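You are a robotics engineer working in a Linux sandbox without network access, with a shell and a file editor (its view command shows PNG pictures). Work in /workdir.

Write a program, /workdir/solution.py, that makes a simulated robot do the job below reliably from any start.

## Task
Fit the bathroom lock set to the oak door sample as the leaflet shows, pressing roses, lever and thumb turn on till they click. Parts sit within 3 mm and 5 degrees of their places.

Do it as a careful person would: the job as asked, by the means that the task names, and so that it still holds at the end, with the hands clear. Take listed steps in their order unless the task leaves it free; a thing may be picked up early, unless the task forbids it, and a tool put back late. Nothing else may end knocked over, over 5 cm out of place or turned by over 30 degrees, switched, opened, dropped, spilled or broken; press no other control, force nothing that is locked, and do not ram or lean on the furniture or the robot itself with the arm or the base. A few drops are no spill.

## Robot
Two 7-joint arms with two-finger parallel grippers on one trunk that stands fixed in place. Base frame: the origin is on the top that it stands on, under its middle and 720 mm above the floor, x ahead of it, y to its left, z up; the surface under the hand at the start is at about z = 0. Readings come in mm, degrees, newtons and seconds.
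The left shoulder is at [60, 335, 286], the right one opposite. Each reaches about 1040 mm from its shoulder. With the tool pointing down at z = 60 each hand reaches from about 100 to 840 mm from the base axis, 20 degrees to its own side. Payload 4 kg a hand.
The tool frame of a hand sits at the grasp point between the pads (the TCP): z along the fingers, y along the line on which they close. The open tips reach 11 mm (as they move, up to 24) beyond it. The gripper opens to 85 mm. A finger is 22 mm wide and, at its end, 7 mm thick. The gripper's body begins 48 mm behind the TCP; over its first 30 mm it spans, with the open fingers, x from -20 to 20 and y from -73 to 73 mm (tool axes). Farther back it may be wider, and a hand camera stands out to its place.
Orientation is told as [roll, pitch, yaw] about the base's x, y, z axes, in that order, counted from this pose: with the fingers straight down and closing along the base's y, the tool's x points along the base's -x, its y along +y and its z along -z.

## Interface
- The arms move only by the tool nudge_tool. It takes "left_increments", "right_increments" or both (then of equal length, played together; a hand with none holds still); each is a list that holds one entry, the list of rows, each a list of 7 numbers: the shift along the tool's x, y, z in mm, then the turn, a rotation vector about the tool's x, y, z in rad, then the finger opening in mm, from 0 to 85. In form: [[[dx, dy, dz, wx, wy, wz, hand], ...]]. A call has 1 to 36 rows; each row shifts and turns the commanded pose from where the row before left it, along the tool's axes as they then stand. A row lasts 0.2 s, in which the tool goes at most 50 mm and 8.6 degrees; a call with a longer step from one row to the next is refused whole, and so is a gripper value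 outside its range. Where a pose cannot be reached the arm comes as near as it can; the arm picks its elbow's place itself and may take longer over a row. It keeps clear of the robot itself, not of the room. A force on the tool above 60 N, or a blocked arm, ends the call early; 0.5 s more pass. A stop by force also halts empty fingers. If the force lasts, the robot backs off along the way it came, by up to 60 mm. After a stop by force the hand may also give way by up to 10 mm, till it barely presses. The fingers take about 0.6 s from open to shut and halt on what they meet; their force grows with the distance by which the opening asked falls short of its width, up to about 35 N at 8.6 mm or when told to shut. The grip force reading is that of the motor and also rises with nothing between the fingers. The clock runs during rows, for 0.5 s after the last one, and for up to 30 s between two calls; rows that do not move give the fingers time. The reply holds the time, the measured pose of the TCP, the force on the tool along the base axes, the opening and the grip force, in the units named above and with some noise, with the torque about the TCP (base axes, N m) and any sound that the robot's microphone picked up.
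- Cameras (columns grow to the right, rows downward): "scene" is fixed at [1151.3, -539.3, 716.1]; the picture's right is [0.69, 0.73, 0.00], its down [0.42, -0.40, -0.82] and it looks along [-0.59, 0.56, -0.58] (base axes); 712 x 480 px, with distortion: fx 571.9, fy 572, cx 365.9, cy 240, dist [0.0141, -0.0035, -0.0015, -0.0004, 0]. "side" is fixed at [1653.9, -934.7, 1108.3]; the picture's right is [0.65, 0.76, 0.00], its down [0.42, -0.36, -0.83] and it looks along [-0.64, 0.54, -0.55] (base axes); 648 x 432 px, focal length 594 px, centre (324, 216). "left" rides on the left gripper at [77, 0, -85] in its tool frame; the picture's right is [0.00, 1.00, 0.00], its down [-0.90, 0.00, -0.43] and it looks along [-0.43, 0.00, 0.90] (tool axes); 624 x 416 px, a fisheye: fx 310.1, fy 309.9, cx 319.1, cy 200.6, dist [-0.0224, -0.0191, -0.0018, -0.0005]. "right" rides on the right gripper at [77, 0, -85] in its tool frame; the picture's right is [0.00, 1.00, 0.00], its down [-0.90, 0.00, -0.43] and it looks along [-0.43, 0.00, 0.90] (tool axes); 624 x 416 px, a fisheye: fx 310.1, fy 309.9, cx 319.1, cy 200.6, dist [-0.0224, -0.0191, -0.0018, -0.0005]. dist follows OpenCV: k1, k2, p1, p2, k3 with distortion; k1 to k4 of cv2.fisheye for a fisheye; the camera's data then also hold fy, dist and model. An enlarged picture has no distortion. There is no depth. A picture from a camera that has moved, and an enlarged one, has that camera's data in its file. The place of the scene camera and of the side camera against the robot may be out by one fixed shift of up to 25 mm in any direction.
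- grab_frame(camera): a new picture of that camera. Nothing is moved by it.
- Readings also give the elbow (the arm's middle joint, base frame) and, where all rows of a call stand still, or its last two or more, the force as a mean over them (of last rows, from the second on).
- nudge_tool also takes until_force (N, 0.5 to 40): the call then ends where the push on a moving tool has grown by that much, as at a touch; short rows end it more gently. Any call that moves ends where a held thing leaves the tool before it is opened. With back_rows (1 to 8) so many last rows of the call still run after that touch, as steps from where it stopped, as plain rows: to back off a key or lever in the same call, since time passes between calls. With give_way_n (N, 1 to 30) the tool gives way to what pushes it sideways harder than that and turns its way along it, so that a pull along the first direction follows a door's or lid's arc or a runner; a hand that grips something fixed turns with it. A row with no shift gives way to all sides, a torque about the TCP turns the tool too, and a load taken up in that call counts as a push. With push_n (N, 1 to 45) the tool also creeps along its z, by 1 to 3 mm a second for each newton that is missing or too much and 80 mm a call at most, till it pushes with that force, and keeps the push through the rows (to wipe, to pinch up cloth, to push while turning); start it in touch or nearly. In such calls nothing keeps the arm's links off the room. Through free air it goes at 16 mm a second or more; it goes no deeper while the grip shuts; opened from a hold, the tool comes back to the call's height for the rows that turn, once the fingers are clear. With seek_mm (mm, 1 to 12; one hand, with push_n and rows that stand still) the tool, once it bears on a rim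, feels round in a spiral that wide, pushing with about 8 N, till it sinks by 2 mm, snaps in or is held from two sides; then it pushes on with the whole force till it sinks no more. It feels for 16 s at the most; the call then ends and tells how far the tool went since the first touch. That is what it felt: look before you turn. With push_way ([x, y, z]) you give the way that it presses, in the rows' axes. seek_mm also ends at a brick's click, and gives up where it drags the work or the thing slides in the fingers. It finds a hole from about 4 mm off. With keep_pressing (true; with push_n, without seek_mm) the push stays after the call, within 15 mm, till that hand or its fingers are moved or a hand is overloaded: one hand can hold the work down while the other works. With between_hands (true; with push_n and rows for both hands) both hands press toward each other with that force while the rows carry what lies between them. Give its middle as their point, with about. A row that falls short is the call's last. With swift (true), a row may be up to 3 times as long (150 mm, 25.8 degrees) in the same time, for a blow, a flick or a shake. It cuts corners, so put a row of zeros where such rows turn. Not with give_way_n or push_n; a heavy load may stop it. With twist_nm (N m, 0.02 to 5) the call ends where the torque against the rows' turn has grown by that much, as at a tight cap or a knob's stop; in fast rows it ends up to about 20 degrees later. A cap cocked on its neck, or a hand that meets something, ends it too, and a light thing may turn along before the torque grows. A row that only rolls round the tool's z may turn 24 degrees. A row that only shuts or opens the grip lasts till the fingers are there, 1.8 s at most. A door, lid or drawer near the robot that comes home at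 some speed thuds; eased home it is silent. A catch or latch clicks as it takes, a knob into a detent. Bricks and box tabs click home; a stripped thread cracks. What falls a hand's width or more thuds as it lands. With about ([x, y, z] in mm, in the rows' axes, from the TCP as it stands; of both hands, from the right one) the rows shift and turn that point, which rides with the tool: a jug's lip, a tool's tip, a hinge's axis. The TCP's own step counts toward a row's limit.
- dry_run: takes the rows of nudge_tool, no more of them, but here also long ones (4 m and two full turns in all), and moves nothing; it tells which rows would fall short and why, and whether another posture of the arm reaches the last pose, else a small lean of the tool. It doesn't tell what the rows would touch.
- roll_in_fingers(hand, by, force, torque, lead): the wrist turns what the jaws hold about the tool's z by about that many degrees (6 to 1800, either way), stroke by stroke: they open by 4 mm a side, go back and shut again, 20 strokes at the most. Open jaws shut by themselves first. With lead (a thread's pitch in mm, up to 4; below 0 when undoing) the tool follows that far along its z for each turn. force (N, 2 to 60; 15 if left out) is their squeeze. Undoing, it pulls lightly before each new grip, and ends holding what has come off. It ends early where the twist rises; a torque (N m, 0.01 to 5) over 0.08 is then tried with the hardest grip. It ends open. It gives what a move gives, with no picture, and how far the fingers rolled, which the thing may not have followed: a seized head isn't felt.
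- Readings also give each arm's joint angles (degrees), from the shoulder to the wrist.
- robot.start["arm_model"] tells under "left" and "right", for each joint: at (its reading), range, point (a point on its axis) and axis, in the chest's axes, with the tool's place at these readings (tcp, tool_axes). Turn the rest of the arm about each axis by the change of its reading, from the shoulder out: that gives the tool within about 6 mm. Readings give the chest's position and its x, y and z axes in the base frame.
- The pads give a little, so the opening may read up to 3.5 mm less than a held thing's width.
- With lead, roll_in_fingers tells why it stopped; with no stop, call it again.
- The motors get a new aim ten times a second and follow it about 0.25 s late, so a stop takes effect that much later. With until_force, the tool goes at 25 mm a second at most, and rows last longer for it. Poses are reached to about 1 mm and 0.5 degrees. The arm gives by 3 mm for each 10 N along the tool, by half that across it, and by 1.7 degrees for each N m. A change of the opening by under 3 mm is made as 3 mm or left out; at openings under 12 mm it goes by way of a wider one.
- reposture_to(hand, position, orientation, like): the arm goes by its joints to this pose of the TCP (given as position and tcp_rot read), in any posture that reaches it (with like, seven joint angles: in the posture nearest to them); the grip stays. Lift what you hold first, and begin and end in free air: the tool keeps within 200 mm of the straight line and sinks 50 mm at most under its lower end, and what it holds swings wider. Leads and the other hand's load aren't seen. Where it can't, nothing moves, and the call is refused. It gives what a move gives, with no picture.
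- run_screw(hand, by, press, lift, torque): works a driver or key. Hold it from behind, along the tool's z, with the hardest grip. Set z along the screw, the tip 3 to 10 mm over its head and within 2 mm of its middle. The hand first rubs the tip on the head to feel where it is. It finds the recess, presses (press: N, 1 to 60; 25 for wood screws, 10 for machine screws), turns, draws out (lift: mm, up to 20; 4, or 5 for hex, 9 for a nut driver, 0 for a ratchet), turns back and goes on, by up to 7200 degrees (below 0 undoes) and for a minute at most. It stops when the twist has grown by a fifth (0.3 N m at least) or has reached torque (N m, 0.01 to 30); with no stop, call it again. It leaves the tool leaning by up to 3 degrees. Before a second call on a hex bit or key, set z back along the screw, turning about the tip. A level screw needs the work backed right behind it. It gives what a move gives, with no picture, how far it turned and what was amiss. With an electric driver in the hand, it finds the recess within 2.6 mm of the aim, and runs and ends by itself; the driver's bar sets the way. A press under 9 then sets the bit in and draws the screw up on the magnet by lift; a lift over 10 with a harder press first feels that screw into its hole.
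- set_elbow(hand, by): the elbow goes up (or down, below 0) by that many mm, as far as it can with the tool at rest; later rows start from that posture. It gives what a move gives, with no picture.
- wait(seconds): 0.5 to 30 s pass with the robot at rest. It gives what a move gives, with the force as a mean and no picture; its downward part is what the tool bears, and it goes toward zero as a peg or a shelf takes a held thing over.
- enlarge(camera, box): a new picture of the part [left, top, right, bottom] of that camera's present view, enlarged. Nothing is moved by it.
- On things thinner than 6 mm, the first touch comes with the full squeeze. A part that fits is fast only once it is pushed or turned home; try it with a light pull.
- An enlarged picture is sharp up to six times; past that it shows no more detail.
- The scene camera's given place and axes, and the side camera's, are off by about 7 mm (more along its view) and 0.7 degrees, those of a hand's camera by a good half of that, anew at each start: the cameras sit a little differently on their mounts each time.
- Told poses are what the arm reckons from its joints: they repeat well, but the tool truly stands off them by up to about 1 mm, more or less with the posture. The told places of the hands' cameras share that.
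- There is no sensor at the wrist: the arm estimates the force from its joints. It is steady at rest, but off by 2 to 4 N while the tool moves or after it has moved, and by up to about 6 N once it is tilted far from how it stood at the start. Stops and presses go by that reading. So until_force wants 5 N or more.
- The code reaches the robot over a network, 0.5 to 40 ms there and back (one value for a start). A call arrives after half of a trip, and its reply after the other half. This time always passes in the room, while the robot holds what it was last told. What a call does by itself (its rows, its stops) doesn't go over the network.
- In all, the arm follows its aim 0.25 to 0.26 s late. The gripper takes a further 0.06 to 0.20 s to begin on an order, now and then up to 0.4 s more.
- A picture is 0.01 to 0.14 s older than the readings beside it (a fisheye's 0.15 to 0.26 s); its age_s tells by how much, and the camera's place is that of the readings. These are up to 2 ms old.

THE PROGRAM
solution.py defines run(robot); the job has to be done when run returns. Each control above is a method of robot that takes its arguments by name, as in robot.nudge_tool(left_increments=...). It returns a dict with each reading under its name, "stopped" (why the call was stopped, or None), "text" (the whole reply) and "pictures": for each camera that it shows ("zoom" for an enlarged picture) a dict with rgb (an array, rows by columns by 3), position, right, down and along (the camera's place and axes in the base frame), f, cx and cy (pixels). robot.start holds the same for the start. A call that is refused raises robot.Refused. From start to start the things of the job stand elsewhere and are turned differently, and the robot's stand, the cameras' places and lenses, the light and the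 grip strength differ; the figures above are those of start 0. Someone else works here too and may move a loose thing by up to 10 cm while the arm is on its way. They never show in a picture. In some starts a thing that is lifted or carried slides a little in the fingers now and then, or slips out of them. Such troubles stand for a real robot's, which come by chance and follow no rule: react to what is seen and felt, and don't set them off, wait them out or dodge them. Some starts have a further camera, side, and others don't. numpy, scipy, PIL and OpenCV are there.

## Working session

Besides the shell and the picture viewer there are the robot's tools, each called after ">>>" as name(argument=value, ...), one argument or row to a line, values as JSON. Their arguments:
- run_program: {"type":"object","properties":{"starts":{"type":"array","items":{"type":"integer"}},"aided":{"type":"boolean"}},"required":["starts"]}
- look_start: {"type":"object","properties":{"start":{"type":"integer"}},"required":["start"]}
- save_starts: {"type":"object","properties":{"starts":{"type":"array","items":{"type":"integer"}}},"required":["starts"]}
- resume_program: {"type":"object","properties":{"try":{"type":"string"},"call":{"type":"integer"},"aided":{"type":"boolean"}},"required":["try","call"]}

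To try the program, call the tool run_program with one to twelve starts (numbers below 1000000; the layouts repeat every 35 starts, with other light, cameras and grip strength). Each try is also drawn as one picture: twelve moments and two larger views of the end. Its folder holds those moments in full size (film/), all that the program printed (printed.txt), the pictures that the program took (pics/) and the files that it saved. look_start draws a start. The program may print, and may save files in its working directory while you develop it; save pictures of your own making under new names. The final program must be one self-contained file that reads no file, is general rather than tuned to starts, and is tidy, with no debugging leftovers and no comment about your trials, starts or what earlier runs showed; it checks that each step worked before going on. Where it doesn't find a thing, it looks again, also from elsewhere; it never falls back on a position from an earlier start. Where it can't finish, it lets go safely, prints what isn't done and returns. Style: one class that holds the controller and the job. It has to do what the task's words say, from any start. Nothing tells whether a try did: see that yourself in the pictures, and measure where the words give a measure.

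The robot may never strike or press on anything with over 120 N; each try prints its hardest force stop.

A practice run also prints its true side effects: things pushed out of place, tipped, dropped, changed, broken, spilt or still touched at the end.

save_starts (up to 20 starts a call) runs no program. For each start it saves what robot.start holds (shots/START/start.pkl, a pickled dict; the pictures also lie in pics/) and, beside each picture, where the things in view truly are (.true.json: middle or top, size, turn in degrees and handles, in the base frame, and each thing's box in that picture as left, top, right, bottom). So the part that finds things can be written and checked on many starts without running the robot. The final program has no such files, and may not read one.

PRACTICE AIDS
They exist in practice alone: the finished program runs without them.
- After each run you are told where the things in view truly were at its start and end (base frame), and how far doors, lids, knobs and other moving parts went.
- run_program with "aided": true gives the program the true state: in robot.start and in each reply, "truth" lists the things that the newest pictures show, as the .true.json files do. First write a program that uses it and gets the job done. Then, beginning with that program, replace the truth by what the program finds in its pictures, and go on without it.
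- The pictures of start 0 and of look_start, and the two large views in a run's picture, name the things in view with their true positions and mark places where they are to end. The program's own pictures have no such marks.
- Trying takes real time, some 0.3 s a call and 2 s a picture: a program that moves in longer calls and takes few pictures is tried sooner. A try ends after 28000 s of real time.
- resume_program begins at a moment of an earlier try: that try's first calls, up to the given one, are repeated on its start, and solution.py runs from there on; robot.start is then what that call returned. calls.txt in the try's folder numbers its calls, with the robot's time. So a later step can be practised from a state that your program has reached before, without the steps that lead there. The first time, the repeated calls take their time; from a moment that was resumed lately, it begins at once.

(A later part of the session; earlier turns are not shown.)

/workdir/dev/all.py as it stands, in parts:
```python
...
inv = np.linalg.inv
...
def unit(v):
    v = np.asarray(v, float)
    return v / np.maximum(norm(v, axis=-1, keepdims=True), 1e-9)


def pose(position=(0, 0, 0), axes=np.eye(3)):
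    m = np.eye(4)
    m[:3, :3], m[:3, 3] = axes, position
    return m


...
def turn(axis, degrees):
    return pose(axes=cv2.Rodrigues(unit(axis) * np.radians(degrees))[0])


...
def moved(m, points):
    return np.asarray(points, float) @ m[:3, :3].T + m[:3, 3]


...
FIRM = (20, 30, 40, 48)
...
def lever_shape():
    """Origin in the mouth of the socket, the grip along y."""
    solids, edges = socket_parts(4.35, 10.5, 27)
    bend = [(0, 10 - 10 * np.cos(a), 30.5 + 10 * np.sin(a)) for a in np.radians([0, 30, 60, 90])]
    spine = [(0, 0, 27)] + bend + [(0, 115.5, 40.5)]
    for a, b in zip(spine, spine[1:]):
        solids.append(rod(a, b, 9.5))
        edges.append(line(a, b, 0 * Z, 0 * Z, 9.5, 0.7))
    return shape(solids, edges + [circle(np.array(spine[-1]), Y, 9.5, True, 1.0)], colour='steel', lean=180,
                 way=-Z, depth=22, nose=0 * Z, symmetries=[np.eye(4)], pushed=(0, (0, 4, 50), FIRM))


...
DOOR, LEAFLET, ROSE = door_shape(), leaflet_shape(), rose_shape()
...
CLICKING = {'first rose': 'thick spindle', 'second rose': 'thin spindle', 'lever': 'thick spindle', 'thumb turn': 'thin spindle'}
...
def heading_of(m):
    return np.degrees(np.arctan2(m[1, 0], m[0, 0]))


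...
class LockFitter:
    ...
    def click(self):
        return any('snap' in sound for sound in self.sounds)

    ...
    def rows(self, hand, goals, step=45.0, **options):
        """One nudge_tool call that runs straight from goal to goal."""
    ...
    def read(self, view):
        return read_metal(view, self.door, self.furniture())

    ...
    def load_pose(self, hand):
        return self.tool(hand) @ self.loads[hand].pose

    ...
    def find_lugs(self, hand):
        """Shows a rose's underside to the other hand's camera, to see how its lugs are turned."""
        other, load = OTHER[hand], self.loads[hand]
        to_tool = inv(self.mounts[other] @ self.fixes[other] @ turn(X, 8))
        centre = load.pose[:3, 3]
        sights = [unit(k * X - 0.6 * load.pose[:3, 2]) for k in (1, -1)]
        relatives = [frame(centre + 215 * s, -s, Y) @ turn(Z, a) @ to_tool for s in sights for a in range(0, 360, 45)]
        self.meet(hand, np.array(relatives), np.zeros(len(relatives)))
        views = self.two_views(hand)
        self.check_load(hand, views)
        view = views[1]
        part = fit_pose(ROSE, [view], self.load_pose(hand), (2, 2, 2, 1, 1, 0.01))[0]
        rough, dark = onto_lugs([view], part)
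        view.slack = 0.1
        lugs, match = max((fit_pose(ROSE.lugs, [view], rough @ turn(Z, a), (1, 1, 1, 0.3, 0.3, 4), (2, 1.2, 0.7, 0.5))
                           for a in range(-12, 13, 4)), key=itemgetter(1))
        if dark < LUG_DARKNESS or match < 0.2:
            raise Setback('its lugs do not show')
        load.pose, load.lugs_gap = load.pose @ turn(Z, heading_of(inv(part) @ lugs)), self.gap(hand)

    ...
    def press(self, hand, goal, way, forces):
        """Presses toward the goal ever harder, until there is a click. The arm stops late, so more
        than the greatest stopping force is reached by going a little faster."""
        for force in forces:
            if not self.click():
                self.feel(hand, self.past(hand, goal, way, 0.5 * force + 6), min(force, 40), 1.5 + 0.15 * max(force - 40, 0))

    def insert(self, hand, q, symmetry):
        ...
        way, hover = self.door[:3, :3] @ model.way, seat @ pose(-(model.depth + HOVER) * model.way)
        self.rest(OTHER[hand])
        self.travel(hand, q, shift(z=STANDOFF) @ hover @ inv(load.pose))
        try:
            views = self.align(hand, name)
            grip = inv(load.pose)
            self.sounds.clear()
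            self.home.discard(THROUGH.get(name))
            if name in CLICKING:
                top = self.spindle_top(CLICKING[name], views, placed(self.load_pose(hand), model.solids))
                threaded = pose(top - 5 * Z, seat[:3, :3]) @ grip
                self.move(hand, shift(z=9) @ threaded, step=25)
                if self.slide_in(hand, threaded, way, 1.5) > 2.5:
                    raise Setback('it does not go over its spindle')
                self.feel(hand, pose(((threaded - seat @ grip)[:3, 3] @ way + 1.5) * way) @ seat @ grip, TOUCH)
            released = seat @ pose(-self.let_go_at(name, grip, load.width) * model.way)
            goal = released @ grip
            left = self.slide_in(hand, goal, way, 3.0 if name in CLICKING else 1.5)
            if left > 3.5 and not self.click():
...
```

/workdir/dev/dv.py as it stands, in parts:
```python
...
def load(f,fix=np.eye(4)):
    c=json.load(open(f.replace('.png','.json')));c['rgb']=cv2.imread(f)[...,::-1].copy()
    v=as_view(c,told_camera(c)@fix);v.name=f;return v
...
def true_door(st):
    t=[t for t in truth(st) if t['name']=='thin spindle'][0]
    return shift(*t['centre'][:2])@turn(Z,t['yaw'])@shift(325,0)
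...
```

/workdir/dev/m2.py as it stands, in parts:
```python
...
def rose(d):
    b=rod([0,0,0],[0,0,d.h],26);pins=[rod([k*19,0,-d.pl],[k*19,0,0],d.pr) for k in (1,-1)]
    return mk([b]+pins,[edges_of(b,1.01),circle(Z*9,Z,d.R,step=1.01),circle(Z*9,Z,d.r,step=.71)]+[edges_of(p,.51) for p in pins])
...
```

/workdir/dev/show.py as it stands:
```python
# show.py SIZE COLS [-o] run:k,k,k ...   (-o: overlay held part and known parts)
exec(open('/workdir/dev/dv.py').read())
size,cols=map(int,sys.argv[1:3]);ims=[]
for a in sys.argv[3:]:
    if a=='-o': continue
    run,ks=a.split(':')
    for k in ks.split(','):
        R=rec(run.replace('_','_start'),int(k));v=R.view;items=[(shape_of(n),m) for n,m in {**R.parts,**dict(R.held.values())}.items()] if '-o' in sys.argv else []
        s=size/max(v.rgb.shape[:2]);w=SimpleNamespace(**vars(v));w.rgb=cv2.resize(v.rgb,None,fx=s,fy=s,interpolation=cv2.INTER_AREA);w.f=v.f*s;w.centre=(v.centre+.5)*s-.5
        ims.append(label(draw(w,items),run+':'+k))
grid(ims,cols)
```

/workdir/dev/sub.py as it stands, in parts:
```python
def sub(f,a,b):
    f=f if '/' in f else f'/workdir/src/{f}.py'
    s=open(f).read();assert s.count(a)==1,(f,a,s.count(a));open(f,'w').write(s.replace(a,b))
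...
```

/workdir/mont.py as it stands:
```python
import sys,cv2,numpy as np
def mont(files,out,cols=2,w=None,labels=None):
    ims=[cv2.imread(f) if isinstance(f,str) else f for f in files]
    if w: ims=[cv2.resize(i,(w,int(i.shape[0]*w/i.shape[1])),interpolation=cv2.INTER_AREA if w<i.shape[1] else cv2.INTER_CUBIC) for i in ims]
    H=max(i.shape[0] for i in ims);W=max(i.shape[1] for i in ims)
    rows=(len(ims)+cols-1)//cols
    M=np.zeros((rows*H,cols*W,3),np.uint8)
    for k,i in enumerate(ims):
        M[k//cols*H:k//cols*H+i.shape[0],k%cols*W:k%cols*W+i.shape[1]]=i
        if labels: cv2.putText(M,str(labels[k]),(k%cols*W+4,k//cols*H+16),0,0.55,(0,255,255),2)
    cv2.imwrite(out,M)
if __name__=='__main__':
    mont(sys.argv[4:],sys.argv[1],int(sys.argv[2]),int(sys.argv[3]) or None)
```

View /workdir/v/a.png

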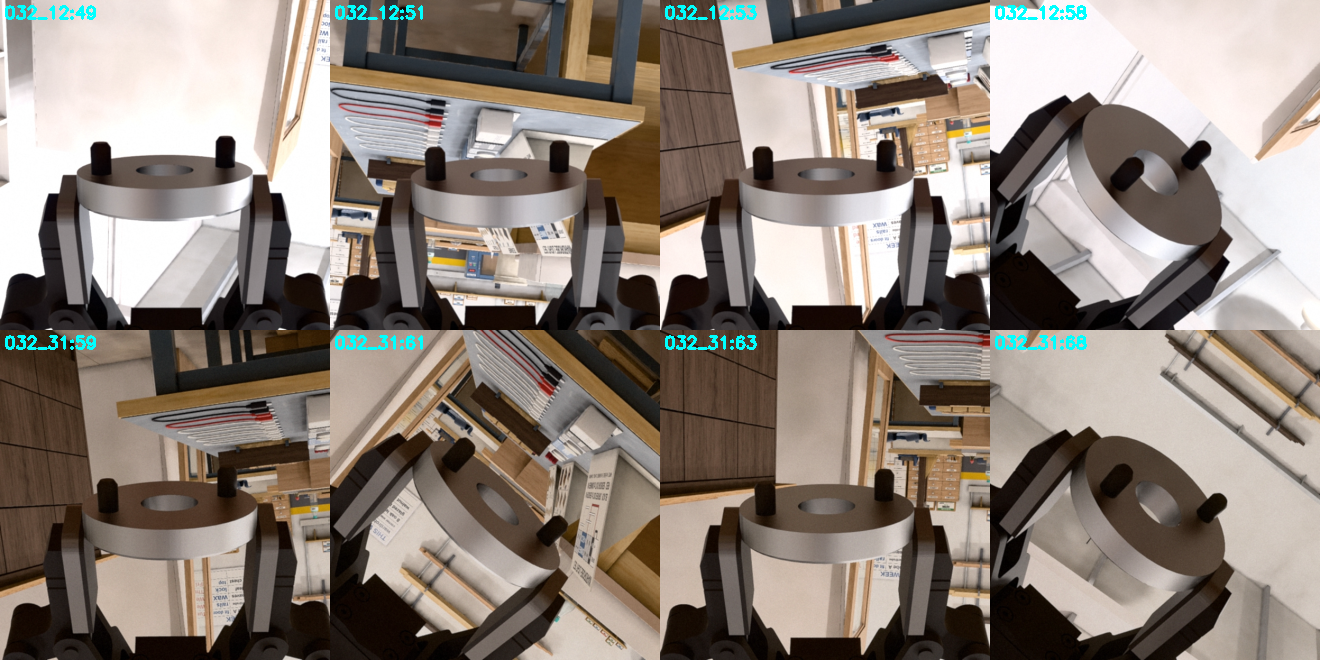

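```bash
cd /workdir; export OMP_NUM_THREADS=1 OPENBLAS_NUM_THREADS=1; cat dev/sub.py; python3 - <<'E'
exec(open('/workdir/dev/sub.py').read())
sub('70_handle','''        centre = load.pose[:3, 3]
        sights = [unit(k * X - 0.6 * load.pose[:3, 2]) for k in (1, -1)]
''','''        centre, normal = load.pose[:3, 3], load.pose[:3, 2]
        sights = [unit(k * np.cross(Y, normal) - 0.6 * normal) for k in (1, -1)]
''')
E
for s in 12 5; do echo == $s; grep -v 'REFUSED' runs/032_start$s/log.txt | cut -c1-170 | sed -n '/fit_part second rose/,$p'; done
```

```text
def sub(f,a,b):
    f=f if '/' in f else f'/workdir/src/{f}.py'
    s=open(f).read();assert s.count(a)==1,(f,a,s.count(a));open(f,'w').write(s.replace(a,b))
def cut(f,a,b,new):
    f=f if '/' in f else f'/workdir/src/{f}.py'
    "replace from marker a up to (not including) marker b"
    s=open(f).read();i=s.index(a);j=s.index(b,i) if b else len(s);open(f,'w').write(s[:i]+new+s[j:])
== 12
 780 c387 fit_part second rose v63-71 
 795 c394  locate lever v72-73 sc0.68  err [-1.6 -0.4  1.5] tilt 96/93 yaw 4
 795 c394  plan_pick lever  left cost 0.9 lean 4 w19 open 37 fits False
 809 c401   grip left lever  gap 18.9
 811 c402  pick lever v74-74 m0.42
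 828 c410   check_load left  sup 116/315 38/206 change [-0.9 -0.2  3.3 -0.4 -1.1 -0.2] gap 18.9 err [-0.9 -0.3  0.6] tilt 54/53 yaw 1
 839 c414   grip right lever  gap 18.9
 842 c416  hand_over left v75-76 
 862 c427    check_load right  sup 81/172 128/276 change [-0.  -0.6 -1.  -0.   0.4 -0.3] gap 18.9 err [-0.5  0.3  1.1] tilt 0/1 yaw 0
 871 c432    check_load right  sup 83/172 127/274 change [ 0.   0.   0.1 -0.  -0.1 -0.1] gap 18.9 err [-0.7  0.5  1.3] tilt 0/1 yaw 0
 877 c433   align right lever v77-80 
 877 c433   spindle_top thick spindle  [ 0.  -0.4 80. ]
 879 c435   slide_in right  -0.24
 882 c437   slide_in right  1.25
 884 c438   feel right  14N short [  0.1   0.  -14.4] F [0.2 0.  0.7]
 887 c439   feel right  26N short [ -0.1   0.1 -20.3] F [ 1.2 -0.2 -0.2]
 889 c441  insert right v77-80 
 901 c447   feel right  7N short [-0.5 -0.8 -8. ] F [0.7 0.8 0.2]
 904 c448   feel right  20N short [ -0.9  -0.3 -17. ] F [-0.8 -0.3  2.2]
 908 c449   feel right  30N short [ -1.1  -0.8 -21.8] F [ 0.5 -1.2  3.5]
 916 c453  !! push lever the lever does not go home
 928 c460   in_seat lever  shown 0.23
 928 c460  examine lever v81-82  [7.1 1.2 0.4] err [-1.1  0.8  8.9] tilt 0/5 yaw 0
 928 c460  plan_pick lever  right cost 0.4 lean 0 w19 open 37 fits True
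 943 c468   grip right lever  gap 18.9
 945 c469  pick lever v83-83 m0.33
 953 c476    check_load right  sup 85/173 145/308 change [-1.9 -0.3  4.9  0.  -3.1  0. ] gap 18.9 err [-0.  -0.4  1.1] tilt 3/3 yaw -0
 962 c481    check_load right  sup 80/173 126/303 change [ 0.2 -0.4  0.1  0.  -0.   0. ] gap 18.9 err [-0.6  0.5  1.3] tilt 0/1 yaw -0
 969 c482   align right lever v84-87 
 969 c482   spindle_top thick spindle  [ 0.4 -0.4 80. ]
 971 c484   slide_in right  -1.25
 973 c486   slide_in right  1.03
 975 c487   feel right  14N short [ -0.2  -0.4 -14. ] F [0.1 0.1 0.5]
 978 c488      > nudge_tool snap | 13 (right hand): the force on the tool changed by as much as was asked
 978 c488   feel right  26N short [ -0.    0.1 -18.5] F [-0.8 -1.5 -0.1]
 980 c490  insert right v84-87 
 980 c490 fit_part lever v72-87 
 992 c498  locate thumb turn v88-89 sc0.76  err [0.9 0.8 1.1] tilt 111/112 yaw -4
 992 c498  plan_pick thumb turn  left cost 2.5 lean 3 w23 open 41 fits False
1009 c506   grip left thumb turn  gap 22.9
1011 c507  pick thumb turn v90-90 m0.48
1020 c510     > LOST reposture_to thud the thumb turn has slipped out of the fingers
1020 c510  !! hand_over left the thumb turn has slipped out of the fingers
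1060 c534  survey  v91-97 thumb t[-317. -166.   10.] ERR 2
1072 c540  locate thumb turn v98-99 sc0.75  err [-0.2  1.   1. ] tilt 112/112 yaw -0
1072 c540  plan_pick thumb turn  left cost 0.9 lean 3 w36 open 54 fits False
1090 c548   grip left thumb turn  gap 35.9
1092 c549  pick thumb turn v100-100 m0.47
1104 c556   check_load left  sup 149/341 25/218 change [-1.  -0.7  1.6  0.2 -0.1 -0.1] gap 35.9 err [-0.7 -1.3  0.6] tilt 62/62 yaw -0
1116 c560   grip right thumb turn  gap 9.2
1118 c562  hand_over left v101-102 
1134 c571    check_load right  sup 49/145 99/175 change [ 0.9  1.   3.5 -0.   0.1  0. ] gap 8.8 err [1.2 0.9 0.4] tilt 0/0 yaw 0
1142 c576    check_load right  sup 59/146 79/161 change [-0.1  0.  -0.1  0.  -0.2  0. ] gap 8.8 err [1.2 0.9 0.4] tilt 0/0 yaw 0
1148 c577   align right thumb turn v103-106 
1148 c577   spindle_top thin spindle  [-0.1 -0.4 72. ]
1150 c579   slide_in right  -1.52
1152 c581    feel right  7N short [-0.3 -0.1 -6. ] F [ 0.2  0.5 -0.4]
1153 c582    feel right  7N short [-0.3 -0.1 -6. ] F [ 0.   0.7 -0.1]
1159 c583       > nudge_tool snap | row 3 (right hand): it sank and bears again, or is held from two sides
1159 c583    seek right   went [ 1.5  1.  -4.9] F [0.9 0.  1.4]
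1159 c584   slide_in right  -0.44
1162 c586  insert right v103-106 
1162 c586 fit_part thumb turn v88-106 
1170 c588 END cpu 229
== 5
1044 c496 fit_part second rose v77-93 
1052 c502  locate lever v94-95 sc0.81  err [-0.6 -0.8  0.7] tilt 94/93 yaw -1
1052 c502  plan_pick lever  right cost 0.9 lean 5 w19 open 37 fits False
1070 c511   grip right lever  gap 18.8
1072 c512  pick lever v96-96 m0.53
1086 c520   check_load right  sup 116/217 38/211 change [-1.5  0.2 -0.9 -0.4  0.6  0.1] gap 18.4 err [-0.7 -2.7  3.1] tilt 42/33 yaw 4
1097 c524   grip left lever  gap 20.3
1099 c526  hand_over right v97-98 
1113 c534    check_load left  sup 78/172 117/276 change [ 0.3 -0.3  2.  -0.   0.6 -0.4] gap 19.2 err [ 0.3 -0.3  1.5] tilt 1/1 yaw -1
1122 c539    check_load left  sup 102/172 127/266 change [-0.1  0.2  0.   0.  -0.1 -0.3] gap 19.2 err [-0.  -0.9  0.9] tilt 0/2 yaw -0
1128 c540   align left lever v99-102 
1128 c540   spindle_top thick spindle  [-0.2 -0.1 80.1]
1130 c542   slide_in left  -1.10
1132 c544    feel left  7N short [ 0.2  0.5 -6.6] F [-0.5 -0.7  2.5]
1133 c545    feel left  7N short [ 0.2  0.5 -6.6] F [-0.4 -1.1  2.3]
1143 c546       > nudge_tool  |  row 3 (left hand): it sank and bears again, or is held from two sides
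1143 c546    seek left   went [-0.9  0.8 -3.8] F [-0.8 -1.8  0.2]
1144 c547    feel left  7N short [-0.1 -0.1 -2.8] F [-0.6 -1.2  0.6]
1144 c547   slide_in left  1.30
1146 c548   feel left  14N short [ -0.3  -0.1 -14.3] F [-0.6 -0.6  1.2]
1148 c549      > nudge_tool snap | w 8 (left hand): the force on the tool changed by as much as was asked
1148 c549   feel left  26N short [ -1.    0.6 -18.6] F [-1.6 -1.9 -0.1]
1150 c551  insert left v99-102 
1150 c551 fit_part lever v94-102 
1161 c558  locate thumb turn v103-104 sc0.84  err [-0.1 -0.1  1. ] tilt 112/112 yaw -0
1161 c558  plan_pick thumb turn  left cost 5.0 lean 27 w36 open 54 fits False
1180 c566   grip left thumb turn  gap 35.9
1182 c567  pick thumb turn v105-105 m0.42
1202 c577   check_load left  sup 188/337 51/196 change [-1.1  0.8  3.5 -0.1 -4.9 -0.2] gap 35.9 err [ 1.1 -0.8  1.4] tilt 48/48 yaw 1
1214 c581   grip right thumb turn  gap 8.7
1216 c583  hand_over left v106-107 
1239 c593    check_load right  sup 76/156 78/162 change [ 2.4  0.8  2.3 -0.   0.   0.1] gap 8.7 err [-0.  -0.2  1.3] tilt 0/0 yaw -0
1247 c598    check_load right  sup 75/155 89/160 change [ 0.1 -0.1  0.1  0.   0.4  0.1] gap 8.7 err [ 0.4 -0.1  1.7] tilt 0/0 yaw -0
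1252 c599   align right thumb turn v108-111 
1252 c599   spindle_top thin spindle  [ 0.1  0.9 71.9]
1254 c601   slide_in right  -0.72
1256 c603    feel right  7N short [-0.5  0.1 -2.8] F [ 2.5 -1.   3.2]
1256 c603   slide_in right  1.34
1258 c604   feel right  14N short [ -0.   -0.2 -14.6] F [ 2.5 -1.8  4.1]
1261 c605   feel right  26N short [  0.4  -0.1 -20.6] F [ 1.6 -1.6  4.9]
1263 c607  insert right v108-111 
1274 c612   feel right  7N short [ 0.6 -0.1 -7.3] F [ 1.  -1.5  4.8]
1277 c613   feel right  20N short [  1.    0.  -16.2] F [ 1.4 -0.9  4.5]
1280 c614      > nudge_tool snap | 14 (right hand): the force on the tool changed by as much as was asked
1280 c614   feel right  30N short [  0.7  -0.2 -20.2] F [ 1.9 -1.2  3.4]
1282 c616  push thumb turn  left -0.8
1282 c616 fit_part thumb turn v103-111 
1286 c617 END cpu 269
```

```bash
cd /workdir; export OMP_NUM_THREADS=1 OPENBLAS_NUM_THREADS=1; cat dev/tr.py; python3 dev/tr.py 032_start12 right 433 454; python3 dev/show.py 420 3 -o 032_12:80,81,82; grep -h 'push lever\|push thumb\|push first\|push second' runs/03[012]_start*/log.txt | cut -c11-80 | sed 's/left .*/ok/' | sort | uniq -c
```

```text
import pickle,sys,numpy as np
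np.set_printoptions(suppress=True,precision=1,linewidth=250)
def trace(run):
    out=[]
    with open(f'/workdir/runs/{run}/trace.pkl','rb') as f:
        while True:
            try: out.append(pickle.load(f))
            except EOFError: break
    return out
if __name__=='__main__':
    run,hand,a,b=sys.argv[1],sys.argv[2],int(sys.argv[3]),int(sys.argv[4])
    for e in trace(run):
        if a<=e['c']<=b and hand+'_position' in e['r']:
            r=e['r'];k=e['k']
            who=k.get('hand') or ('left' if 'left_increments' in k else 'right' if 'right_increments' in k else '')
            print(e['c'],e['control'][:6],who[:1],'%.0f'%r['t'],np.array(r[hand+'_position']),np.array(r[hand+'_tcp_rot']),'gap',r[hand+'_finger_gap'],'gf',r[hand+'_grasp_force'],'F',np.array(r[hand+'_contact_force']),r.get('heard') or '',str(r.get('stopped') or '')[-50:])
433 nudge_ r 877 [435.2 116.1 153.5] [  0.1  -0.2 -90.5] gap 18.9 gf 42.5 F [ 0.8 -0.2 -2.9]  
434 nudge_ r 878 [435.6 114.4 147.4] [  0.1  -0.2 -90.5] gap 18.9 gf 42.1 F [ 0.7 -0.7 -1.2]  
435 nudge_ r 879 [435.2 115.  138.2] [  0.1  -0.2 -90.5] gap 18.9 gf 42.4 F [ 0.8 -0.6 -1.8]  
436 nudge_ r 880 [434.9 114.7 137.4] [  0.1  -0.2 -90.5] gap 18.9 gf 43.0 F [ 0.5 -0.7 -1.6]  
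437 nudge_ r 882 [435.1 115.6 122.7] [  0.3  -0.2 -90.5] gap 18.9 gf 43.1 F [-0.2 -1.9  2.7]  
438 nudge_ r 884 [435.  115.5 122.8] [  0.1  -0.2 -90.5] gap 18.9 gf 43.1 F [0.2 0.  0.7]  es on the row's line, as far along as the tool got
439 nudge_ r 887 [435.2 115.4 122.7] [  0.1  -0.2 -90.5] gap 18.9 gf 42.8 F [ 1.2 -0.2 -0.2]  es on the row's line, as far along as the tool got
440 nudge_ r 888 [435.2 115.3 122.6] [  0.1  -0.2 -90.5] gap 31.3 gf 0.0 F [ 1.3 -0.2 -0.8]  
441 nudge_ r 889 [435.6 114.7 177.7] [  0.2  -0.1 -90.5] gap 31.3 gf 0.0 F [ 0.6  0.  -1.6]  
442 repost l 891 [435.4 115.1 176.7] [  0.1  -0.1 -90.5] gap 31.3 gf 0.2 F [ 0.5  0.1 -1.3]  
443 repost l 894 [435.3 115.1 176.6] [  0.1  -0.2 -90.5] gap 31.3 gf 0.0 F [ 0.3  0.1 -1.3]  
444 repost r 895 [434.3 110.8 215.5] [  0.1  -0.2 -90. ] gap 31.3 gf 0.1 F [ 0.5 -0.5 -0.4]  
445 nudge_ r 896 [434.4 110.8 215.5] [ -0.3   0.1 -90. ] gap 0.0 gf 33.2 F [ 0.5 -0.6 -0.8]  
446 nudge_ r 899 [433.9 111.  161. ] [ -0.1   0.4 -90. ] gap 0.0 gf 33.0 F [ 0.7 -1.  -0.9]  
447 nudge_ r 901 [434.9 111.9 145.7] [ -0.1   0.4 -90. ] gap 0.0 gf 33.2 F [0.7 0.8 0.2]  es on the row's line, as far along as the tool got
448 nudge_ r 904 [435.3 111.4 145.7] [ -0.1   0.4 -90. ] gap 0.0 gf 33.3 F [-0.8 -0.3  2.2]  es on the row's line, as far along as the tool got
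449 nudge_ r 908 [435.5 111.9 145.5] [  0.3   0.5 -90.1] gap 0.0 gf 33.7 F [ 0.5 -1.2  3.5]  es on the row's line, as far along as the tool got
450 nudge_ r 912 [436.6 113.  144.5] [  0.9   0.7 -90.2] gap 0.0 gf 33.4 F [-5.2 -9.1 41.1]  
451 nudge_ r 913 [436.8 113.1 144.3] [  1.    0.7 -90.2] gap 0.0 gf 32.8 F [ -7.1 -11.1  47.8]  
452 nudge_ r 914 [436.6 113.3 151.4] [  1.1   0.8 -90.2] gap 0.0 gf 32.9 F [ 1.   0.5 -1.6]  
453 nudge_ r 916 [436.6 113.6 205.1] [  1.1   0.8 -90.2] gap 0.0 gf 32.8 F [0.2 0.8 1.2]  
454 repost r 920 [ 228.4 -328.5  404.3] [   0.     0.1 -141.5] gap 0.0 gf 33.3 F [ 0.5  2.3 -0.5]  
      1  !! push lever the lever does not go home
     22  push first rose  ok
     19  push second rose  ok
     19  push thumb turn  ok
```

View /workdir/v/a.png

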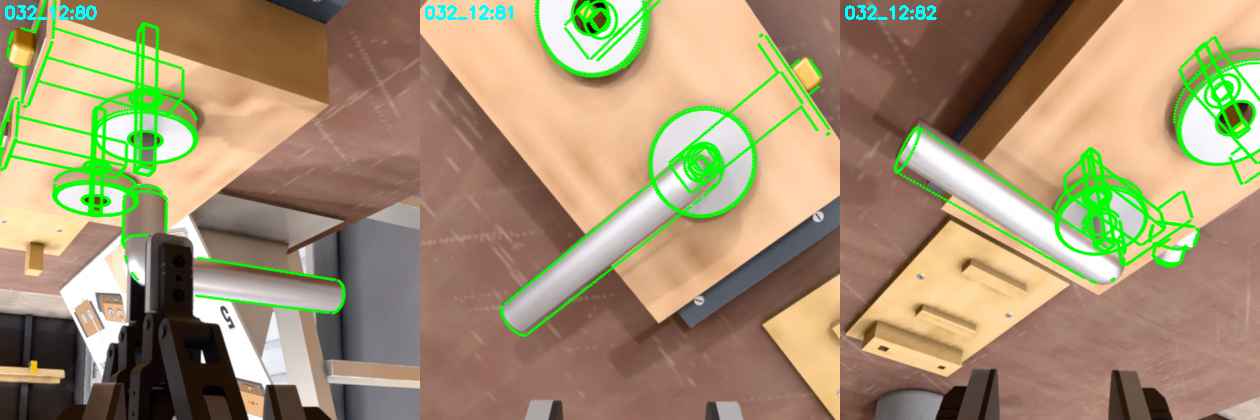

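```bash
cd /workdir; export OMP_NUM_THREADS=1 OPENBLAS_NUM_THREADS=1; cat runs/032_start5/printed.txt; cat > dev/t42.py <<'E'
exec(open('/workdir/dev/dv.py').read())
for d in sorted(glob.glob('runs/03[012]_start*')):
    fs=sorted(glob.glob(d+'/views/*.pkl'));st=int(d.split('start')[1]);D=true_door(st)
    for f in fs[::-1]:
        R=pickle.load(open(f,'rb'))
        if 'lever' not in R['fitted']: print(d,'-');break
        t=[t for t in R['view']['truth'] if t['name']=='lever handle']
        if t:
            t=t[0];print(d[5:],moved(inv(D),t['centre'])-(-45,109.5,95),'yaw',t['yaw']-round(heading_of(D)),'tilt',t['tilt']);break
E
python3 dev/t42.py
```

```text
latch: the lever is in the way
thick spindle: the thick spindle has slipped out of the fingers
thick spindle: it is no longer where it was
second rose: it has shifted in the fingers
second rose: it has shifted in the fingers
The lock set is fitted.
030_start10 [ 0.  -0.5  0. ] yaw 0.0 tilt 0
030_start13 [ 0.  -0.5  0. ] yaw 0.0 tilt 0
030_start15 [ 0.  -0.5  0. ] yaw 0.0 tilt 0
030_start16 [ 0.  -0.5  0. ] yaw 0.0 tilt 0
030_start17 [ 0.  -0.5  0. ] yaw 0.0 tilt 0
030_start18 [ 0.  -0.5  0. ] yaw 0.0 tilt 0
030_start20 [ 0.  -0.5  0. ] yaw 0.0 tilt 0
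030_start21 [ 0.  -0.5  0. ] yaw 0.0 tilt 0
runs/030_start23 -
030_start25 [ 0.  -0.5  0. ] yaw 0.0 tilt 0
031_start19 [ 0.  -0.5  0. ] yaw 0.0 tilt 0
031_start22 [-1.4  -0.61  0.  ] yaw 2.0 tilt 0
031_start24 [ 0.  -0.5  0. ] yaw 0.0 tilt 0
031_start26 [-1.  -0.5  0. ] yaw 2.0 tilt 0
031_start27 [ 0.  -0.5  0. ] yaw 0.0 tilt 0
031_start28 [ 0.  -0.5  0. ] yaw 0.0 tilt 0
031_start29 [ 0.  -0.5  0. ] yaw 0.0 tilt 0
031_start30 [ 0.  -0.5  0. ] yaw 0.0 tilt 0
runs/031_start31 -
031_start32 [ 0.  -0.5  0. ] yaw 0.0 tilt 0
032_start1 [ 0.  -0.5  0. ] yaw 0.0 tilt 0
032_start12 [ 0.  -0.5  0. ] yaw 0.0 tilt 0
032_start14 [ 0.  -0.5  0. ] yaw 0.0 tilt 0
032_start26 [ 0.  -0.5  0. ] yaw 0.0 tilt 0
032_start3 [ 0.  -0.5  0. ] yaw 0.0 tilt 0
032_start31 [ 0.  -0.5  0. ] yaw 0.0 tilt 0
032_start33 [ 0.  -0.5  0. ] yaw 0.0 tilt 0
032_start34 [ 0.  -0.5  0. ] yaw 0.0 tilt 0
032_start5 [ 2.  -0.5  0. ] yaw -3.0 tilt 0
032_start9 [ 0.  -0.5  0. ] yaw 0.0 tilt 0
```

```bash
cd /workdir; export OMP_NUM_THREADS=1 OPENBLAS_NUM_THREADS=1; for r in 031_start22 031_start26; do echo == $r; grep -v 'REFUSED' runs/$r/log.txt | cut -c1-170 | sed -n '/hand_over.*/h;/fit_part second rose/,/fit_part lever/p' | tail -18; done; cat > dev/t43.py <<'E'
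exec(open('/workdir/dev/dv.py').read())
for d in ('runs/031_start22','runs/031_start26','runs/032_start5'):
    fs=sorted(glob.glob(d+'/views/*.pkl'));st=int(d.split('start')[1]);D=true_door(st);o=[]
    for f in fs[-22:]:
        R=pickle.load(open(f,'rb'))
        t=[t for t in R['view']['truth'] if t['name']=='lever handle']
        if t: o.append('%s%s:%d'%(f[-7:-4],'F'*('lever' in R['fitted']),t[0]['yaw']-round(heading_of(D))))
    print(d,*o)
E
python3 dev/t43.py; grep -c 'seek' runs/03[012]_start*/log.txt | tr '\n' ' '; for f in runs/03[012]_start*/log.txt; do sed -n '/fit_part second rose/,/fit_part lever/p' $f | grep -q seek && echo $f lever-seek; done
```

```text
== 031_start22
 697 c372   grip right lever  gap 18.8
 699 c373  pick lever v68-68 m0.48
 711 c380   check_load right  sup 56/212 48/241 change [ 1.   1.1  2.2 -1.8  2.3  0.5] gap 18.8 err [-0.7 -0.7  0.4] tilt 43/43 yaw 0
 723 c384   grip left lever  gap 19.3
 725 c386  hand_over right v69-70 
 740 c395    check_load left  sup 119/233 111/280 change [ 1.4 -0.5 -0.5  0.1 -0.6 -0.5] gap 18.8 err [ 0.4 -0.8  0.9] tilt 1/0 yaw -0
 749 c400    check_load left  sup 114/234 118/278 change [ 0.  -0.2  0.  -0.   0.2 -0.1] gap 18.8 err [ 0.2 -0.4  0.7] tilt 0/1 yaw -0
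 756 c401   align left lever v71-74 
 756 c401   spindle_top thick spindle  [ 0.4 -0.5 79.9]
 758 c403   slide_in left  -0.64
 760 c405    feel left  7N short [ 0.1  0.8 -6.5] F [ 1.  -1.5  0.3]
 761 c406    feel left  7N short [ 0.1  0.8 -6.5] F [ 1.7 -1.7 -0.7]
 778 c407    seek left   went [-1.3  1.6 -3.8] F [ 1.7 -4.7  3.9]
 779 c408   slide_in left  1.10
 781 c409      > nudge_tool snap | w 6 (left hand): the force on the tool changed by as much as was asked
 781 c409   feel left  14N short [ -1.1   0.8 -12.9] F [ 1.1 -4.6 -2.9]
 783 c411  insert left v71-74 
 783 c411 fit_part lever v66-74 
== 031_start26
 817 c414  plan_pick lever  left cost 0.9 lean 5 w19 open 37 fits False
 835 c422   grip left lever  gap 18.5
 837 c423  pick lever v74-74 m0.41
 859 c432   check_load left  sup 132/349 110/213 change [-0.3  0.1 -0.3  0.4  0.4  0.1] gap 18.5 err [-0.4 -0.4  0. ] tilt 83/84 yaw 1
 871 c436   grip right lever  gap 18.9
 874 c438  hand_over left v75-76 
 904 c450    check_load right  sup 95/173 138/282 change [0.9 0.5 0.6 0.  0.5 0.2] gap 18.9 err [0.3 0.6 0.2] tilt 0/0 yaw -0
 913 c455    check_load right  sup 93/173 131/276 change [-0.2 -0.1 -0.1  0.  -0.1  0. ] gap 18.9 err [-0.1  0.2  0.6] tilt 0/1 yaw -0
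 919 c456   align right lever v77-80 
 919 c456   spindle_top thick spindle  [-0.1 -0.5 79.9]
 921 c458   slide_in right  -0.61
 924 c460    feel right  7N short [-0.  -0.3 -6.8] F [-0.6 -0.7  1.1]
 925 c461    feel right  7N short [ 0.1 -0.2 -5.9] F [-1.  -0.2 -0.4]
 937 c462       > nudge_tool snap | row 3 (right hand): it sank and bears again, or is held from two sides
 937 c462    seek right   went [-0.3 -0.8 -4. ] F [2.6 0.7 0.8]
 938 c463   slide_in right  0.40
 940 c465  insert right v77-80 
 940 c465 fit_part lever v72-80 
runs/031_start22 062:138 063:138 064:138 065:138 066:138 067:138 068:138 069:-45 070:-45 071:1 072:1 073:0 074:0 075F:2 076F:2 077F:2 078F:2 079F:2 080F:2 081F:2 082F:2 083F:2
runs/031_start26 068:-97 069:-97 070:-97 071:-97 072:-97 073:-97 074:-97 075:64 076:64 077:0 078:0 079:0 080:0 081F:2 082F:2 083F:2 084F:2 085F:2 086F:2 087F:2 088F:2 089F:2
runs/032_start5 090:-24 091:-24 092:-24 093:-24 094:-24 095:-24 096:-24 097:5 098:5 099:1 100:1 101:1 102:1 103F:-3 104F:-3 105F:-3 106F:-3 107F:-3 108F:-3 109F:-3 110F:-3 111F:-3
runs/030_start10/log.txt:0 runs/030_start13/log.txt:0 runs/030_start15/log.txt:4 runs/030_start16/log.txt:0 runs/030_start17/log.txt:0 runs/030_start18/log.txt:0 runs/030_start20/log.txt:1 runs/030_start21/log.txt:0 runs/030_start23/log.txt:1 runs/030_start25/log.txt:0 runs/031_start19/log.txt:0 runs/031_start22/log.txt:1 runs/031_start24/log.txt:0 runs/031_start26/log.txt:1 runs/031_start27/log.txt:0 runs/031_start28/log.txt:0 runs/031_start29/log.txt:1 runs/031_start30/log.txt:0 runs/031_start31/log.txt:0 runs/031_start32/log.txt:1 runs/032_start1/log.txt:0 runs/032_start12/log.txt:1 runs/032_start14/log.txt:0 runs/032_start26/log.txt:0 runs/032_start3/log.txt:0 runs/032_start31/log.txt:0 runs/032_start33/log.txt:0 runs/032_start34/log.txt:0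 runs/032_start5/log.txt:1 runs/032_start9/log.txt:0 runs/031_start22/log.txt lever-seek
runs/031_start26/log.txt lever-seek
runs/031_start32/log.txt lever-seek
runs/032_start5/log.txt lever-seek
```

```bash
cd /workdir; python3 dev/tr.py 031_start22 left 403 411; python3 dev/tr.py 031_start26 right 458 465;  python3 dev/tr.py 032_start5 left 542 551; grep -n 'seek' runs/031_start32/log.txt runs/030_start15/log.txt runs/030_start20/log.txt runs/030_start23/log.txt runs/031_start29/log.txt;  grep -v 'REFUSED' runs/032_start33/log.txt | cut -c1-170 | tail -18
```

```text
403 nudge_ l 758 [318.8 -13.7 138.3] [ 0.   0.6 44.3] gap 18.8 gf 43.5 F [ 1.7 -0.3 -1.5]  
404 nudge_ l 759 [319.3 -13.  136.7] [ 0.   0.7 44.3] gap 18.8 gf 43.8 F [ 1.3 -0.9 -1.5]  
405 nudge_ l 760 [318.8 -13.5 127. ] [ 0.1  0.7 44.3] gap 18.8 gf 43.7 F [ 1.  -1.5  0.3]  es on the row's line, as far along as the tool got
406 nudge_ l 761 [318.8 -13.5 127. ] [ 0.   0.7 44.3] gap 18.8 gf 43.7 F [ 1.7 -1.7 -0.7]  es on the row's line, as far along as the tool got
407 nudge_ l 778 [319.  -11.4 123.2] [-1.   1.6 46.4] gap 18.8 gf 43.6 F [ 1.7 -4.7  3.9]  
408 nudge_ l 779 [319.3 -11.3 123.1] [-1.1  1.7 46.4] gap 18.8 gf 43.3 F [ 1.  -3.9  9.7]  
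409 nudge_ l 781 [319.2 -12.8 121.9] [-1.1  1.6 46.2] gap 18.8 gf 43.8 F [ 1.1 -4.6 -2.9] snap es on the row's line, as far along as the tool got
410 nudge_ l 782 [319.  -11.2 121.9] [-1.4  2.  46.2] gap 31.1 gf 0.0 F [ 1.2 -1.9 -1.2]  
411 nudge_ l 783 [319.5 -10.8 177.5] [-1.9  2.4 46.2] gap 31.1 gf 0.0 F [ 0.8 -0.8 -0.7]  
458 nudge_ r 921 [434.3 115.3 138.7] [  0.   -0.4 -89.9] gap 18.9 gf 54.9 F [-0.8 -0.3  0.9]  
459 nudge_ r 922 [434.4 115.2 138.2] [  0.   -0.4 -89.9] gap 18.9 gf 54.4 F [-0.7 -0.4  0.8]  
460 nudge_ r 924 [434.5 116.  127.7] [  0.   -0.4 -89.9] gap 18.9 gf 55.1 F [-0.6 -0.7  1.1]  es on the row's line, as far along as the tool got
461 nudge_ r 925 [434.4 115.9 126.8] [  0.   -0.4 -89.9] gap 18.9 gf 54.6 F [-1.  -0.2 -0.4]  es on the row's line, as far along as the tool got
462 nudge_ r 937 [434.1 115.1 122.8] [  0.6  -0.1 -88.6] gap 18.9 gf 54.9 F [2.6 0.7 0.8] snap  sides; the commanded pose is now the measured one
463 nudge_ r 938 [434.1 115.1 122.8] [  0.6  -0.1 -88.6] gap 18.9 gf 54.0 F [ 2.3 -0.3  2.1]  
464 nudge_ r 939 [433.1 115.5 121.8] [  1.1  -0.3 -88.5] gap 30.9 gf 0.0 F [-1.2  0.3  0.7]  
465 nudge_ r 940 [431.6 116.6 177.2] [  1.7  -0.6 -88.6] gap 30.9 gf 0.1 F [-0.3  0.6 -0.1]  
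542 nudge_ l 1130 [315.4 164.7 140.5] [ -0.1  -0.8 179.4] gap 19.2 gf 49.8 F [ 0.1 -1.   1. ]  
543 nudge_ l 1131 [315.5 164.8 140.6] [ -0.1  -0.8 179.4] gap 19.2 gf 50.1 F [ 0.  -0.9  0.9]  
544 nudge_ l 1132 [315.  164.8 129.6] [ -0.2  -0.9 179.4] gap 19.2 gf 49.4 F [-0.5 -0.7  2.5]  es on the row's line, as far along as the tool got
545 nudge_ l 1133 [315.  164.8 129.6] [ -0.1  -0.9 179.4] gap 19.2 gf 49.5 F [-0.4 -1.1  2.3]  es on the row's line, as far along as the tool got
546 nudge_ l 1143 [315.8 165.7 125.8] [  1.1  -0.3 177. ] gap 18.8 gf 49.8 F [-0.8 -1.8  0.2]   sides; the commanded pose is now the measured one
547 nudge_ l 1144 [315.9 165.6 125.8] [  1.   -0.4 177.1] gap 18.8 gf 49.3 F [-0.6 -1.2  0.6]  es on the row's line, as far along as the tool got
548 nudge_ l 1146 [315.9 165.4 125.8] [  1.   -0.4 177. ] gap 18.8 gf 49.9 F [-0.6 -0.6  1.2]  es on the row's line, as far along as the tool got
549 nudge_ l 1148 [315.2 164.7 124.1] [  0.9  -0.4 176.9] gap 18.8 gf 49.9 F [-1.6 -1.9 -0.1] snap es on the row's line, as far along as the tool got
550 nudge_ l 1149 [316.1 165.5 124.2] [  0.9  -0.4 177. ] gap 31.2 gf 0.0 F [-0.4 -1.7  0. ]  
551 nudge_ l 1150 [315.5 165.1 180.5] [  0.9  -0.3 177. ] gap 31.2 gf 0.0 F [ 0.3 -0.5 -1.6]  
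runs/031_start32/log.txt:162:1041 c525    seek right   went [-0.6 -1.1 -2.9] F [-1.7  9.3  2.7]
runs/030_start15/log.txt:91: 585 c313    seek right   went [-0.5 -3.5 -0.6] F [-0.1 -1.5  1.3]
runs/030_start15/log.txt:94: 605 c316    seek right   went [ 1.1  2.9 -3.4] F [ 0.3 -0.2  8.5]
runs/030_start15/log.txt:98: 620 c319    seek right   went [-1.2  0.4 -3.6] F [ 1.6 -0.2  2. ]
runs/030_start15/log.txt:165:1042 c530    seek left   went [ 0.1  0.9 -5. ] F [-2.6  1.4 -0.2]
runs/030_start20/log.txt:153: 973 c501    seek right   went [-1.1 -1.2  0.4] F [ 0.5  1.1 -0.5]
runs/030_start23/log.txt:89: 641 c326    seek right   went [ 0.9  3.2 -1.2] F [ 9. -5.  8.]
runs/031_start29/log.txt:152: 964 c484    seek right   went [-0.9 -0.5 -2.9] F [-1.2 -0.2  1.7]
 804 c409   grip right thumb turn  gap 9.1
 807 c411  hand_over left v75-76 
 829 c421    check_load right  sup 49/125 71/157 change [ 0.9  0.5 -0.7 -0.   0.3  0. ] gap 8.9 err [-0.6 -0.5  0.7] tilt 0/0 yaw -0
 838 c426    check_load right  sup 54/127 65/151 change [ 0.6 -0.1 -0.1  0.   0.4  0. ] gap 8.9 err [-0.8 -0.7  0.5] tilt 1/0 yaw 0
 845 c427   align right thumb turn v77-80 
 845 c427   spindle_top thin spindle  [ 0.4 -0.3 71.8]
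 848 c429   slide_in right  -0.43
 849 c431   slide_in right  1.52
 852 c432   feel right  14N short [ -0.2   0.2 -14.6] F [-0.8 -1.3  1.3]
 855 c433   feel right  26N short [ -0.2   0.1 -20.5] F [-0.7 -2.3  1.3]
 857 c435  insert right v77-80 
 869 c440   feel right  7N short [-0.2 -0.  -7.6] F [ 0.  -1.4  0.9]
 872 c441   feel right  20N short [ -0.8   0.3 -16.8] F [-0.5 -1.8  0.1]
 876 c442   feel right  30N short [ -0.7  -0.  -21.7] F [ 0.  -3.1  2.8]
 880 c443      > nudge_tool snap | None
 882 c445  push thumb turn  left -0.9
 882 c445 fit_part thumb turn v72-80 
 886 c446 END cpu 180
```

```bash
cd /workdir; echo == 5; grep -v 'REFUSED\|feel\|slide_in' runs/032_start5/log.txt | cut -c1-190 | sed -n '3,22p'; echo == 34;  grep -v 'REFUSED\|feel\|slide_in' runs/032_start34/log.txt | cut -c1-190 | sed -n '3,14p;/fit_part second rose/,/fit_part lever/p'; echo == 1;  grep -v 'REFUSED\|feel\|slide_in' runs/032_start1/log.txt | cut -c1-190 | sed -n '3p;/fit_part second rose/,/fit_part lever/p'
```

```text
== 5
 147 c71  survey  v10-20 thick s[-325.   65.   46.] thin sp[-325.    0.   42.] bolt[-271.  123.   14.] first r[  48. -148.    8.] second [392.  17.   9.] latch[-149.  154.   11.] thumb t[118
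 147 c71 get_bearings  v0-20 door [249.9 119.7   0.9] -90.0 scene True leaflet True
 158 c77   locate lever v21-22 sc0.68  err [ 1.1 -0.6  1.1] tilt 18/18 yaw 0
 158 c77   plan_pick lever  None
 158 c77  !! clear_away lever the lever is in the way
 183 c84   locate lever v23-24 sc0.64  err [ 0.3 -0.2  0.7] tilt 18/18 yaw 0
 183 c84   plan_pick lever  right cost 7.0 lean 35 w21 open 39 fits False
 206 c93    grip right lever  gap 20.7
 208 c94   pick lever v25-25 m0.28
 218 c100   put_down right  
 218 c100  clear_away lever v23-25 
 233 c108  locate latch v26-27 sc0.76  err [-0.  -1.1  0. ] tilt 3/4 yaw 0
 233 c108  plan_pick latch  right cost 0.6 lean 3 w20 open 38 fits True
 251 c117   grip right latch  gap 19.9
 252 c118  pick latch v28-28 m0.59
 270 c126    check_load right  sup 185/395 200/339 change [ 1.  -0.8 -0.6 -0.   0.6 -0. ] gap 19.9 err [-0.5 -0.2  0.8] tilt 1/1 yaw 0
 279 c131    check_load right  sup 207/395 173/291 change [ 0.1 -0.1 -0.  -0.   0.  -0. ] gap 19.9 err [ 0.1 -0.3  0.7] tilt 0/0 yaw 0
 285 c132   align right latch v29-32 
 291 c135  insert right v29-32 
 309 c144  push latch  left 0.1
== 34
 136 c62  survey  v10-18 thick s[-325.   65.   46.] thin sp[-325.    0.   42.] bolt[-197. -156.   10.] first r[ 67. -62.   7.] second [-26. -64.   7.] latch[-272.  147.    8.] thumb t[-19.  
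 136 c62 get_bearings  v0-18 door [480.1  50.1   0.3] 0.1 scene True leaflet True
 146 c68   !! locate thumb turn it is no longer where it was
 146 c68  !! clear_away thumb turn it is no longer where it was
 160 c75  locate latch v21-22 sc0.72  err [-0.8  1.5 -0. ] tilt 4/4 yaw 0
 160 c75  plan_pick latch  right cost 0.9 lean 4 w20 open 38 fits True
 179 c84   grip right latch  gap 20.0
 181 c85  pick latch v23-23 m0.61
 195 c93    check_load right  sup 220/396 184/404 change [-0.1  0.7 -0.  -0.2  0.1  0.1] gap 20.0 err [0.7 0.2 0.6] tilt 0/1 yaw 0
 203 c98    check_load right  sup 90/419 192/403 change [-0.1 -0.6 -0.  -0.   0.  -0.1] gap 20.0 err [ 1.  -0.2 -0. ] tilt 0/1 yaw 0
 210 c99   align right latch v24-27 
 215 c102  insert right v24-27 
 709 c361 fit_part second rose v58-66 
 724 c368  locate lever v67-68 sc0.59  err [-2.6  0.4  1.1] tilt 108/105 yaw -1
 724 c368  plan_pick lever  None
 742 c375  locate lever v69-70 sc0.67  err [-1.7  0.2  1.6] tilt 102/105 yaw 9
 742 c375  plan_pick lever  left cost 6.6 lean 27 w19 open 27 fits False
 759 c382   grip left lever  gap 18.4
 762 c383  pick lever v71-71 m0.32
 773 c388  put_down left  
 786 c396  locate lever v72-73 sc0.75  err [ 0.8 -0.8  0.5] tilt 93/93 yaw 8
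 786 c396  plan_pick lever  right cost 1.1 lean 3 w19 open 37 fits False
 800 c403   grip right lever  gap 18.9
 802 c404  pick lever v74-74 m0.39
 812 c411   check_load right  sup 115/311 33/243 change [ 0.5  0.6  1.5 -0.9 -1.5  0.4] gap 18.9 err [ 0.3 -0.3  0.9] tilt 30/30 yaw 1
 824 c415   grip left lever  gap 18.9
 826 c417  hand_over right v75-76 
 844 c426    check_load left  sup 116/234 146/278 change [-0.8 -0.9  0.5  0.1 -0.5 -0.4] gap 18.9 err [ 0.3 -0.4  1.1] tilt 1/0 yaw 0
 853 c431    check_load left  sup 108/233 156/272 change [ 0.4 -0.   0.1 -0.   0.1 -0. ] gap 18.9 err [-0.2  0.3  0.7] tilt 0/0 yaw 0
 860 c432   align left lever v77-80 
 860 c432   spindle_top thick spindle  [-0.3 -0.5 79.9]
 869 c438      > nudge_tool snap |  10 (left hand): the force on the tool changed by as much as was asked
 872 c440  insert left v77-80 
 872 c440 fit_part lever v67-80 
== 1
  98 c55  survey  v10-16 thick s[-325.   65.   46.] thin sp[-325.    0.   42.] bolt[-255. -170.    9.] first r[  59. -111.    9.] second [195.  69.  13.] latch[ -64. -139.   12.] lever[175. 
 647 c334 fit_part second rose v54-62 
 662 c341  !! locate lever it is no longer where it was
 696 c363  survey  v65-71 lever[321. -50.  23.] thumb t[203. -94.  10.] ERR 4 1
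 712 c369  locate lever v72-73 sc0.70  err [-2.1  0.5  0.7] tilt 95/94 yaw -3
 712 c369  plan_pick lever  left cost 1.6 lean 17 w19 open 37 fits False
 725 c376   grip left lever  gap 18.4
 726 c377  pick lever v74-74 m0.44
 738 c384   check_load left  sup 116/297 71/240 change [-1.  -0.8  0.8 -1.6 -0.5 -1.4] gap 18.4 err [-1.6 -0.5  1.2] tilt 39/38 yaw 1
 749 c388   grip right lever  gap 18.8
 752 c390  hand_over left v75-76 
 771 c400    check_load right  sup 118/249 156/276 change [-0.6  0.2 -0.9 -0.   0.   0. ] gap 18.8 err [-0.2  1.   0.7] tilt 0/0 yaw 0
 780 c405    check_load right  sup 98/231 157/273 change [ 0.4  0.1 -0.1  0.   0.1  0. ] gap 18.8 err [-0.4  0.9  0.8] tilt 0/0 yaw 0
 786 c406   align right lever v77-80 
 786 c406   spindle_top thick spindle  [ 0.2 -0.6 79.9]
 796 c412      > nudge_tool snap | 13 (right hand): the force on the tool changed by as much as was asked
 798 c414  insert right v77-80 
 798 c414 fit_part lever v63-80 
```

```bash
cd /workdir; export OMP_NUM_THREADS=1 OPENBLAS_NUM_THREADS=1; python3 - <<'E'
exec(open('/workdir/dev/sub.py').read())
sub('20_models',"pushed=(0, (0, 4, 50), FIRM))","pushed=(0, (0, -4.5, 49.6), FIRM))")
sub('80_job','''        if name in CLICKING:
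            self.press(hand, goal, way, (14, 26))
''','''        if name in CLICKING and not self.click():
            askew = heading_of(inv(seat) @ self.load_pose(hand))
            if abs(askew) > 0.8 and model is not ROSE:
                self.rows(hand, [seat @ turn(Z, -askew) @ inv(seat) @ self.aims[hand]])
            self.press(hand, goal, way, (14, 26, 36))
''')
E
cat dev/resume.py dev/snippet.py; cat build.sh
```

```text
def restore(robot, path):
    d = pickle.load(open(path, 'rb')); s = Debug.__new__(Debug); s.__dict__.update(d); s.robot, s.now = robot, robot.start
    def unslim(d):
        v = SimpleNamespace(**d); v.rgb = cv2.imdecode(d['rgb'], 1); v.blurs = {}; return v
    s.cameras = {n: unslim(v) for n, v in d['cameras'].items()}; s.depth = 0
    for k, v in dict(globals().get('NEW_FIELDS', {})).items(): s.__dict__.setdefault(k, v)
    return s
def carry_on(s):
    s.get_bearings = lambda: None
    done = list(s.fitted); real = s.fit_part
    s.fit_part = lambda n: None if n in done else real(n)
    s.save = lambda: None
    s.work()
def run(robot):
    try: exec(open('/workdir/dev/snippet.py').read(), dict(globals(), robot=robot))
    except Exception: print(traceback.format_exc()[-1500:])
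s=restore(robot,'/workdir/runs/024_start10/state342.pkl')
for h in HANDS: print(h,s.joints(h),s.room(h,s.joints(h)[None]),s.rest_posture(h),s.tool(h)[:3,3])
p=moved(s.parts['lever'],shape_of('lever').middle);print(p)
for h in HANDS:
    print(h,s.viewpoint(h,p,(230,280),(0,15,30,45),without=['lever'])[:2])
#!/bin/sh
cat /workdir/src/*.py "$@" > /workdir/solution.py
```

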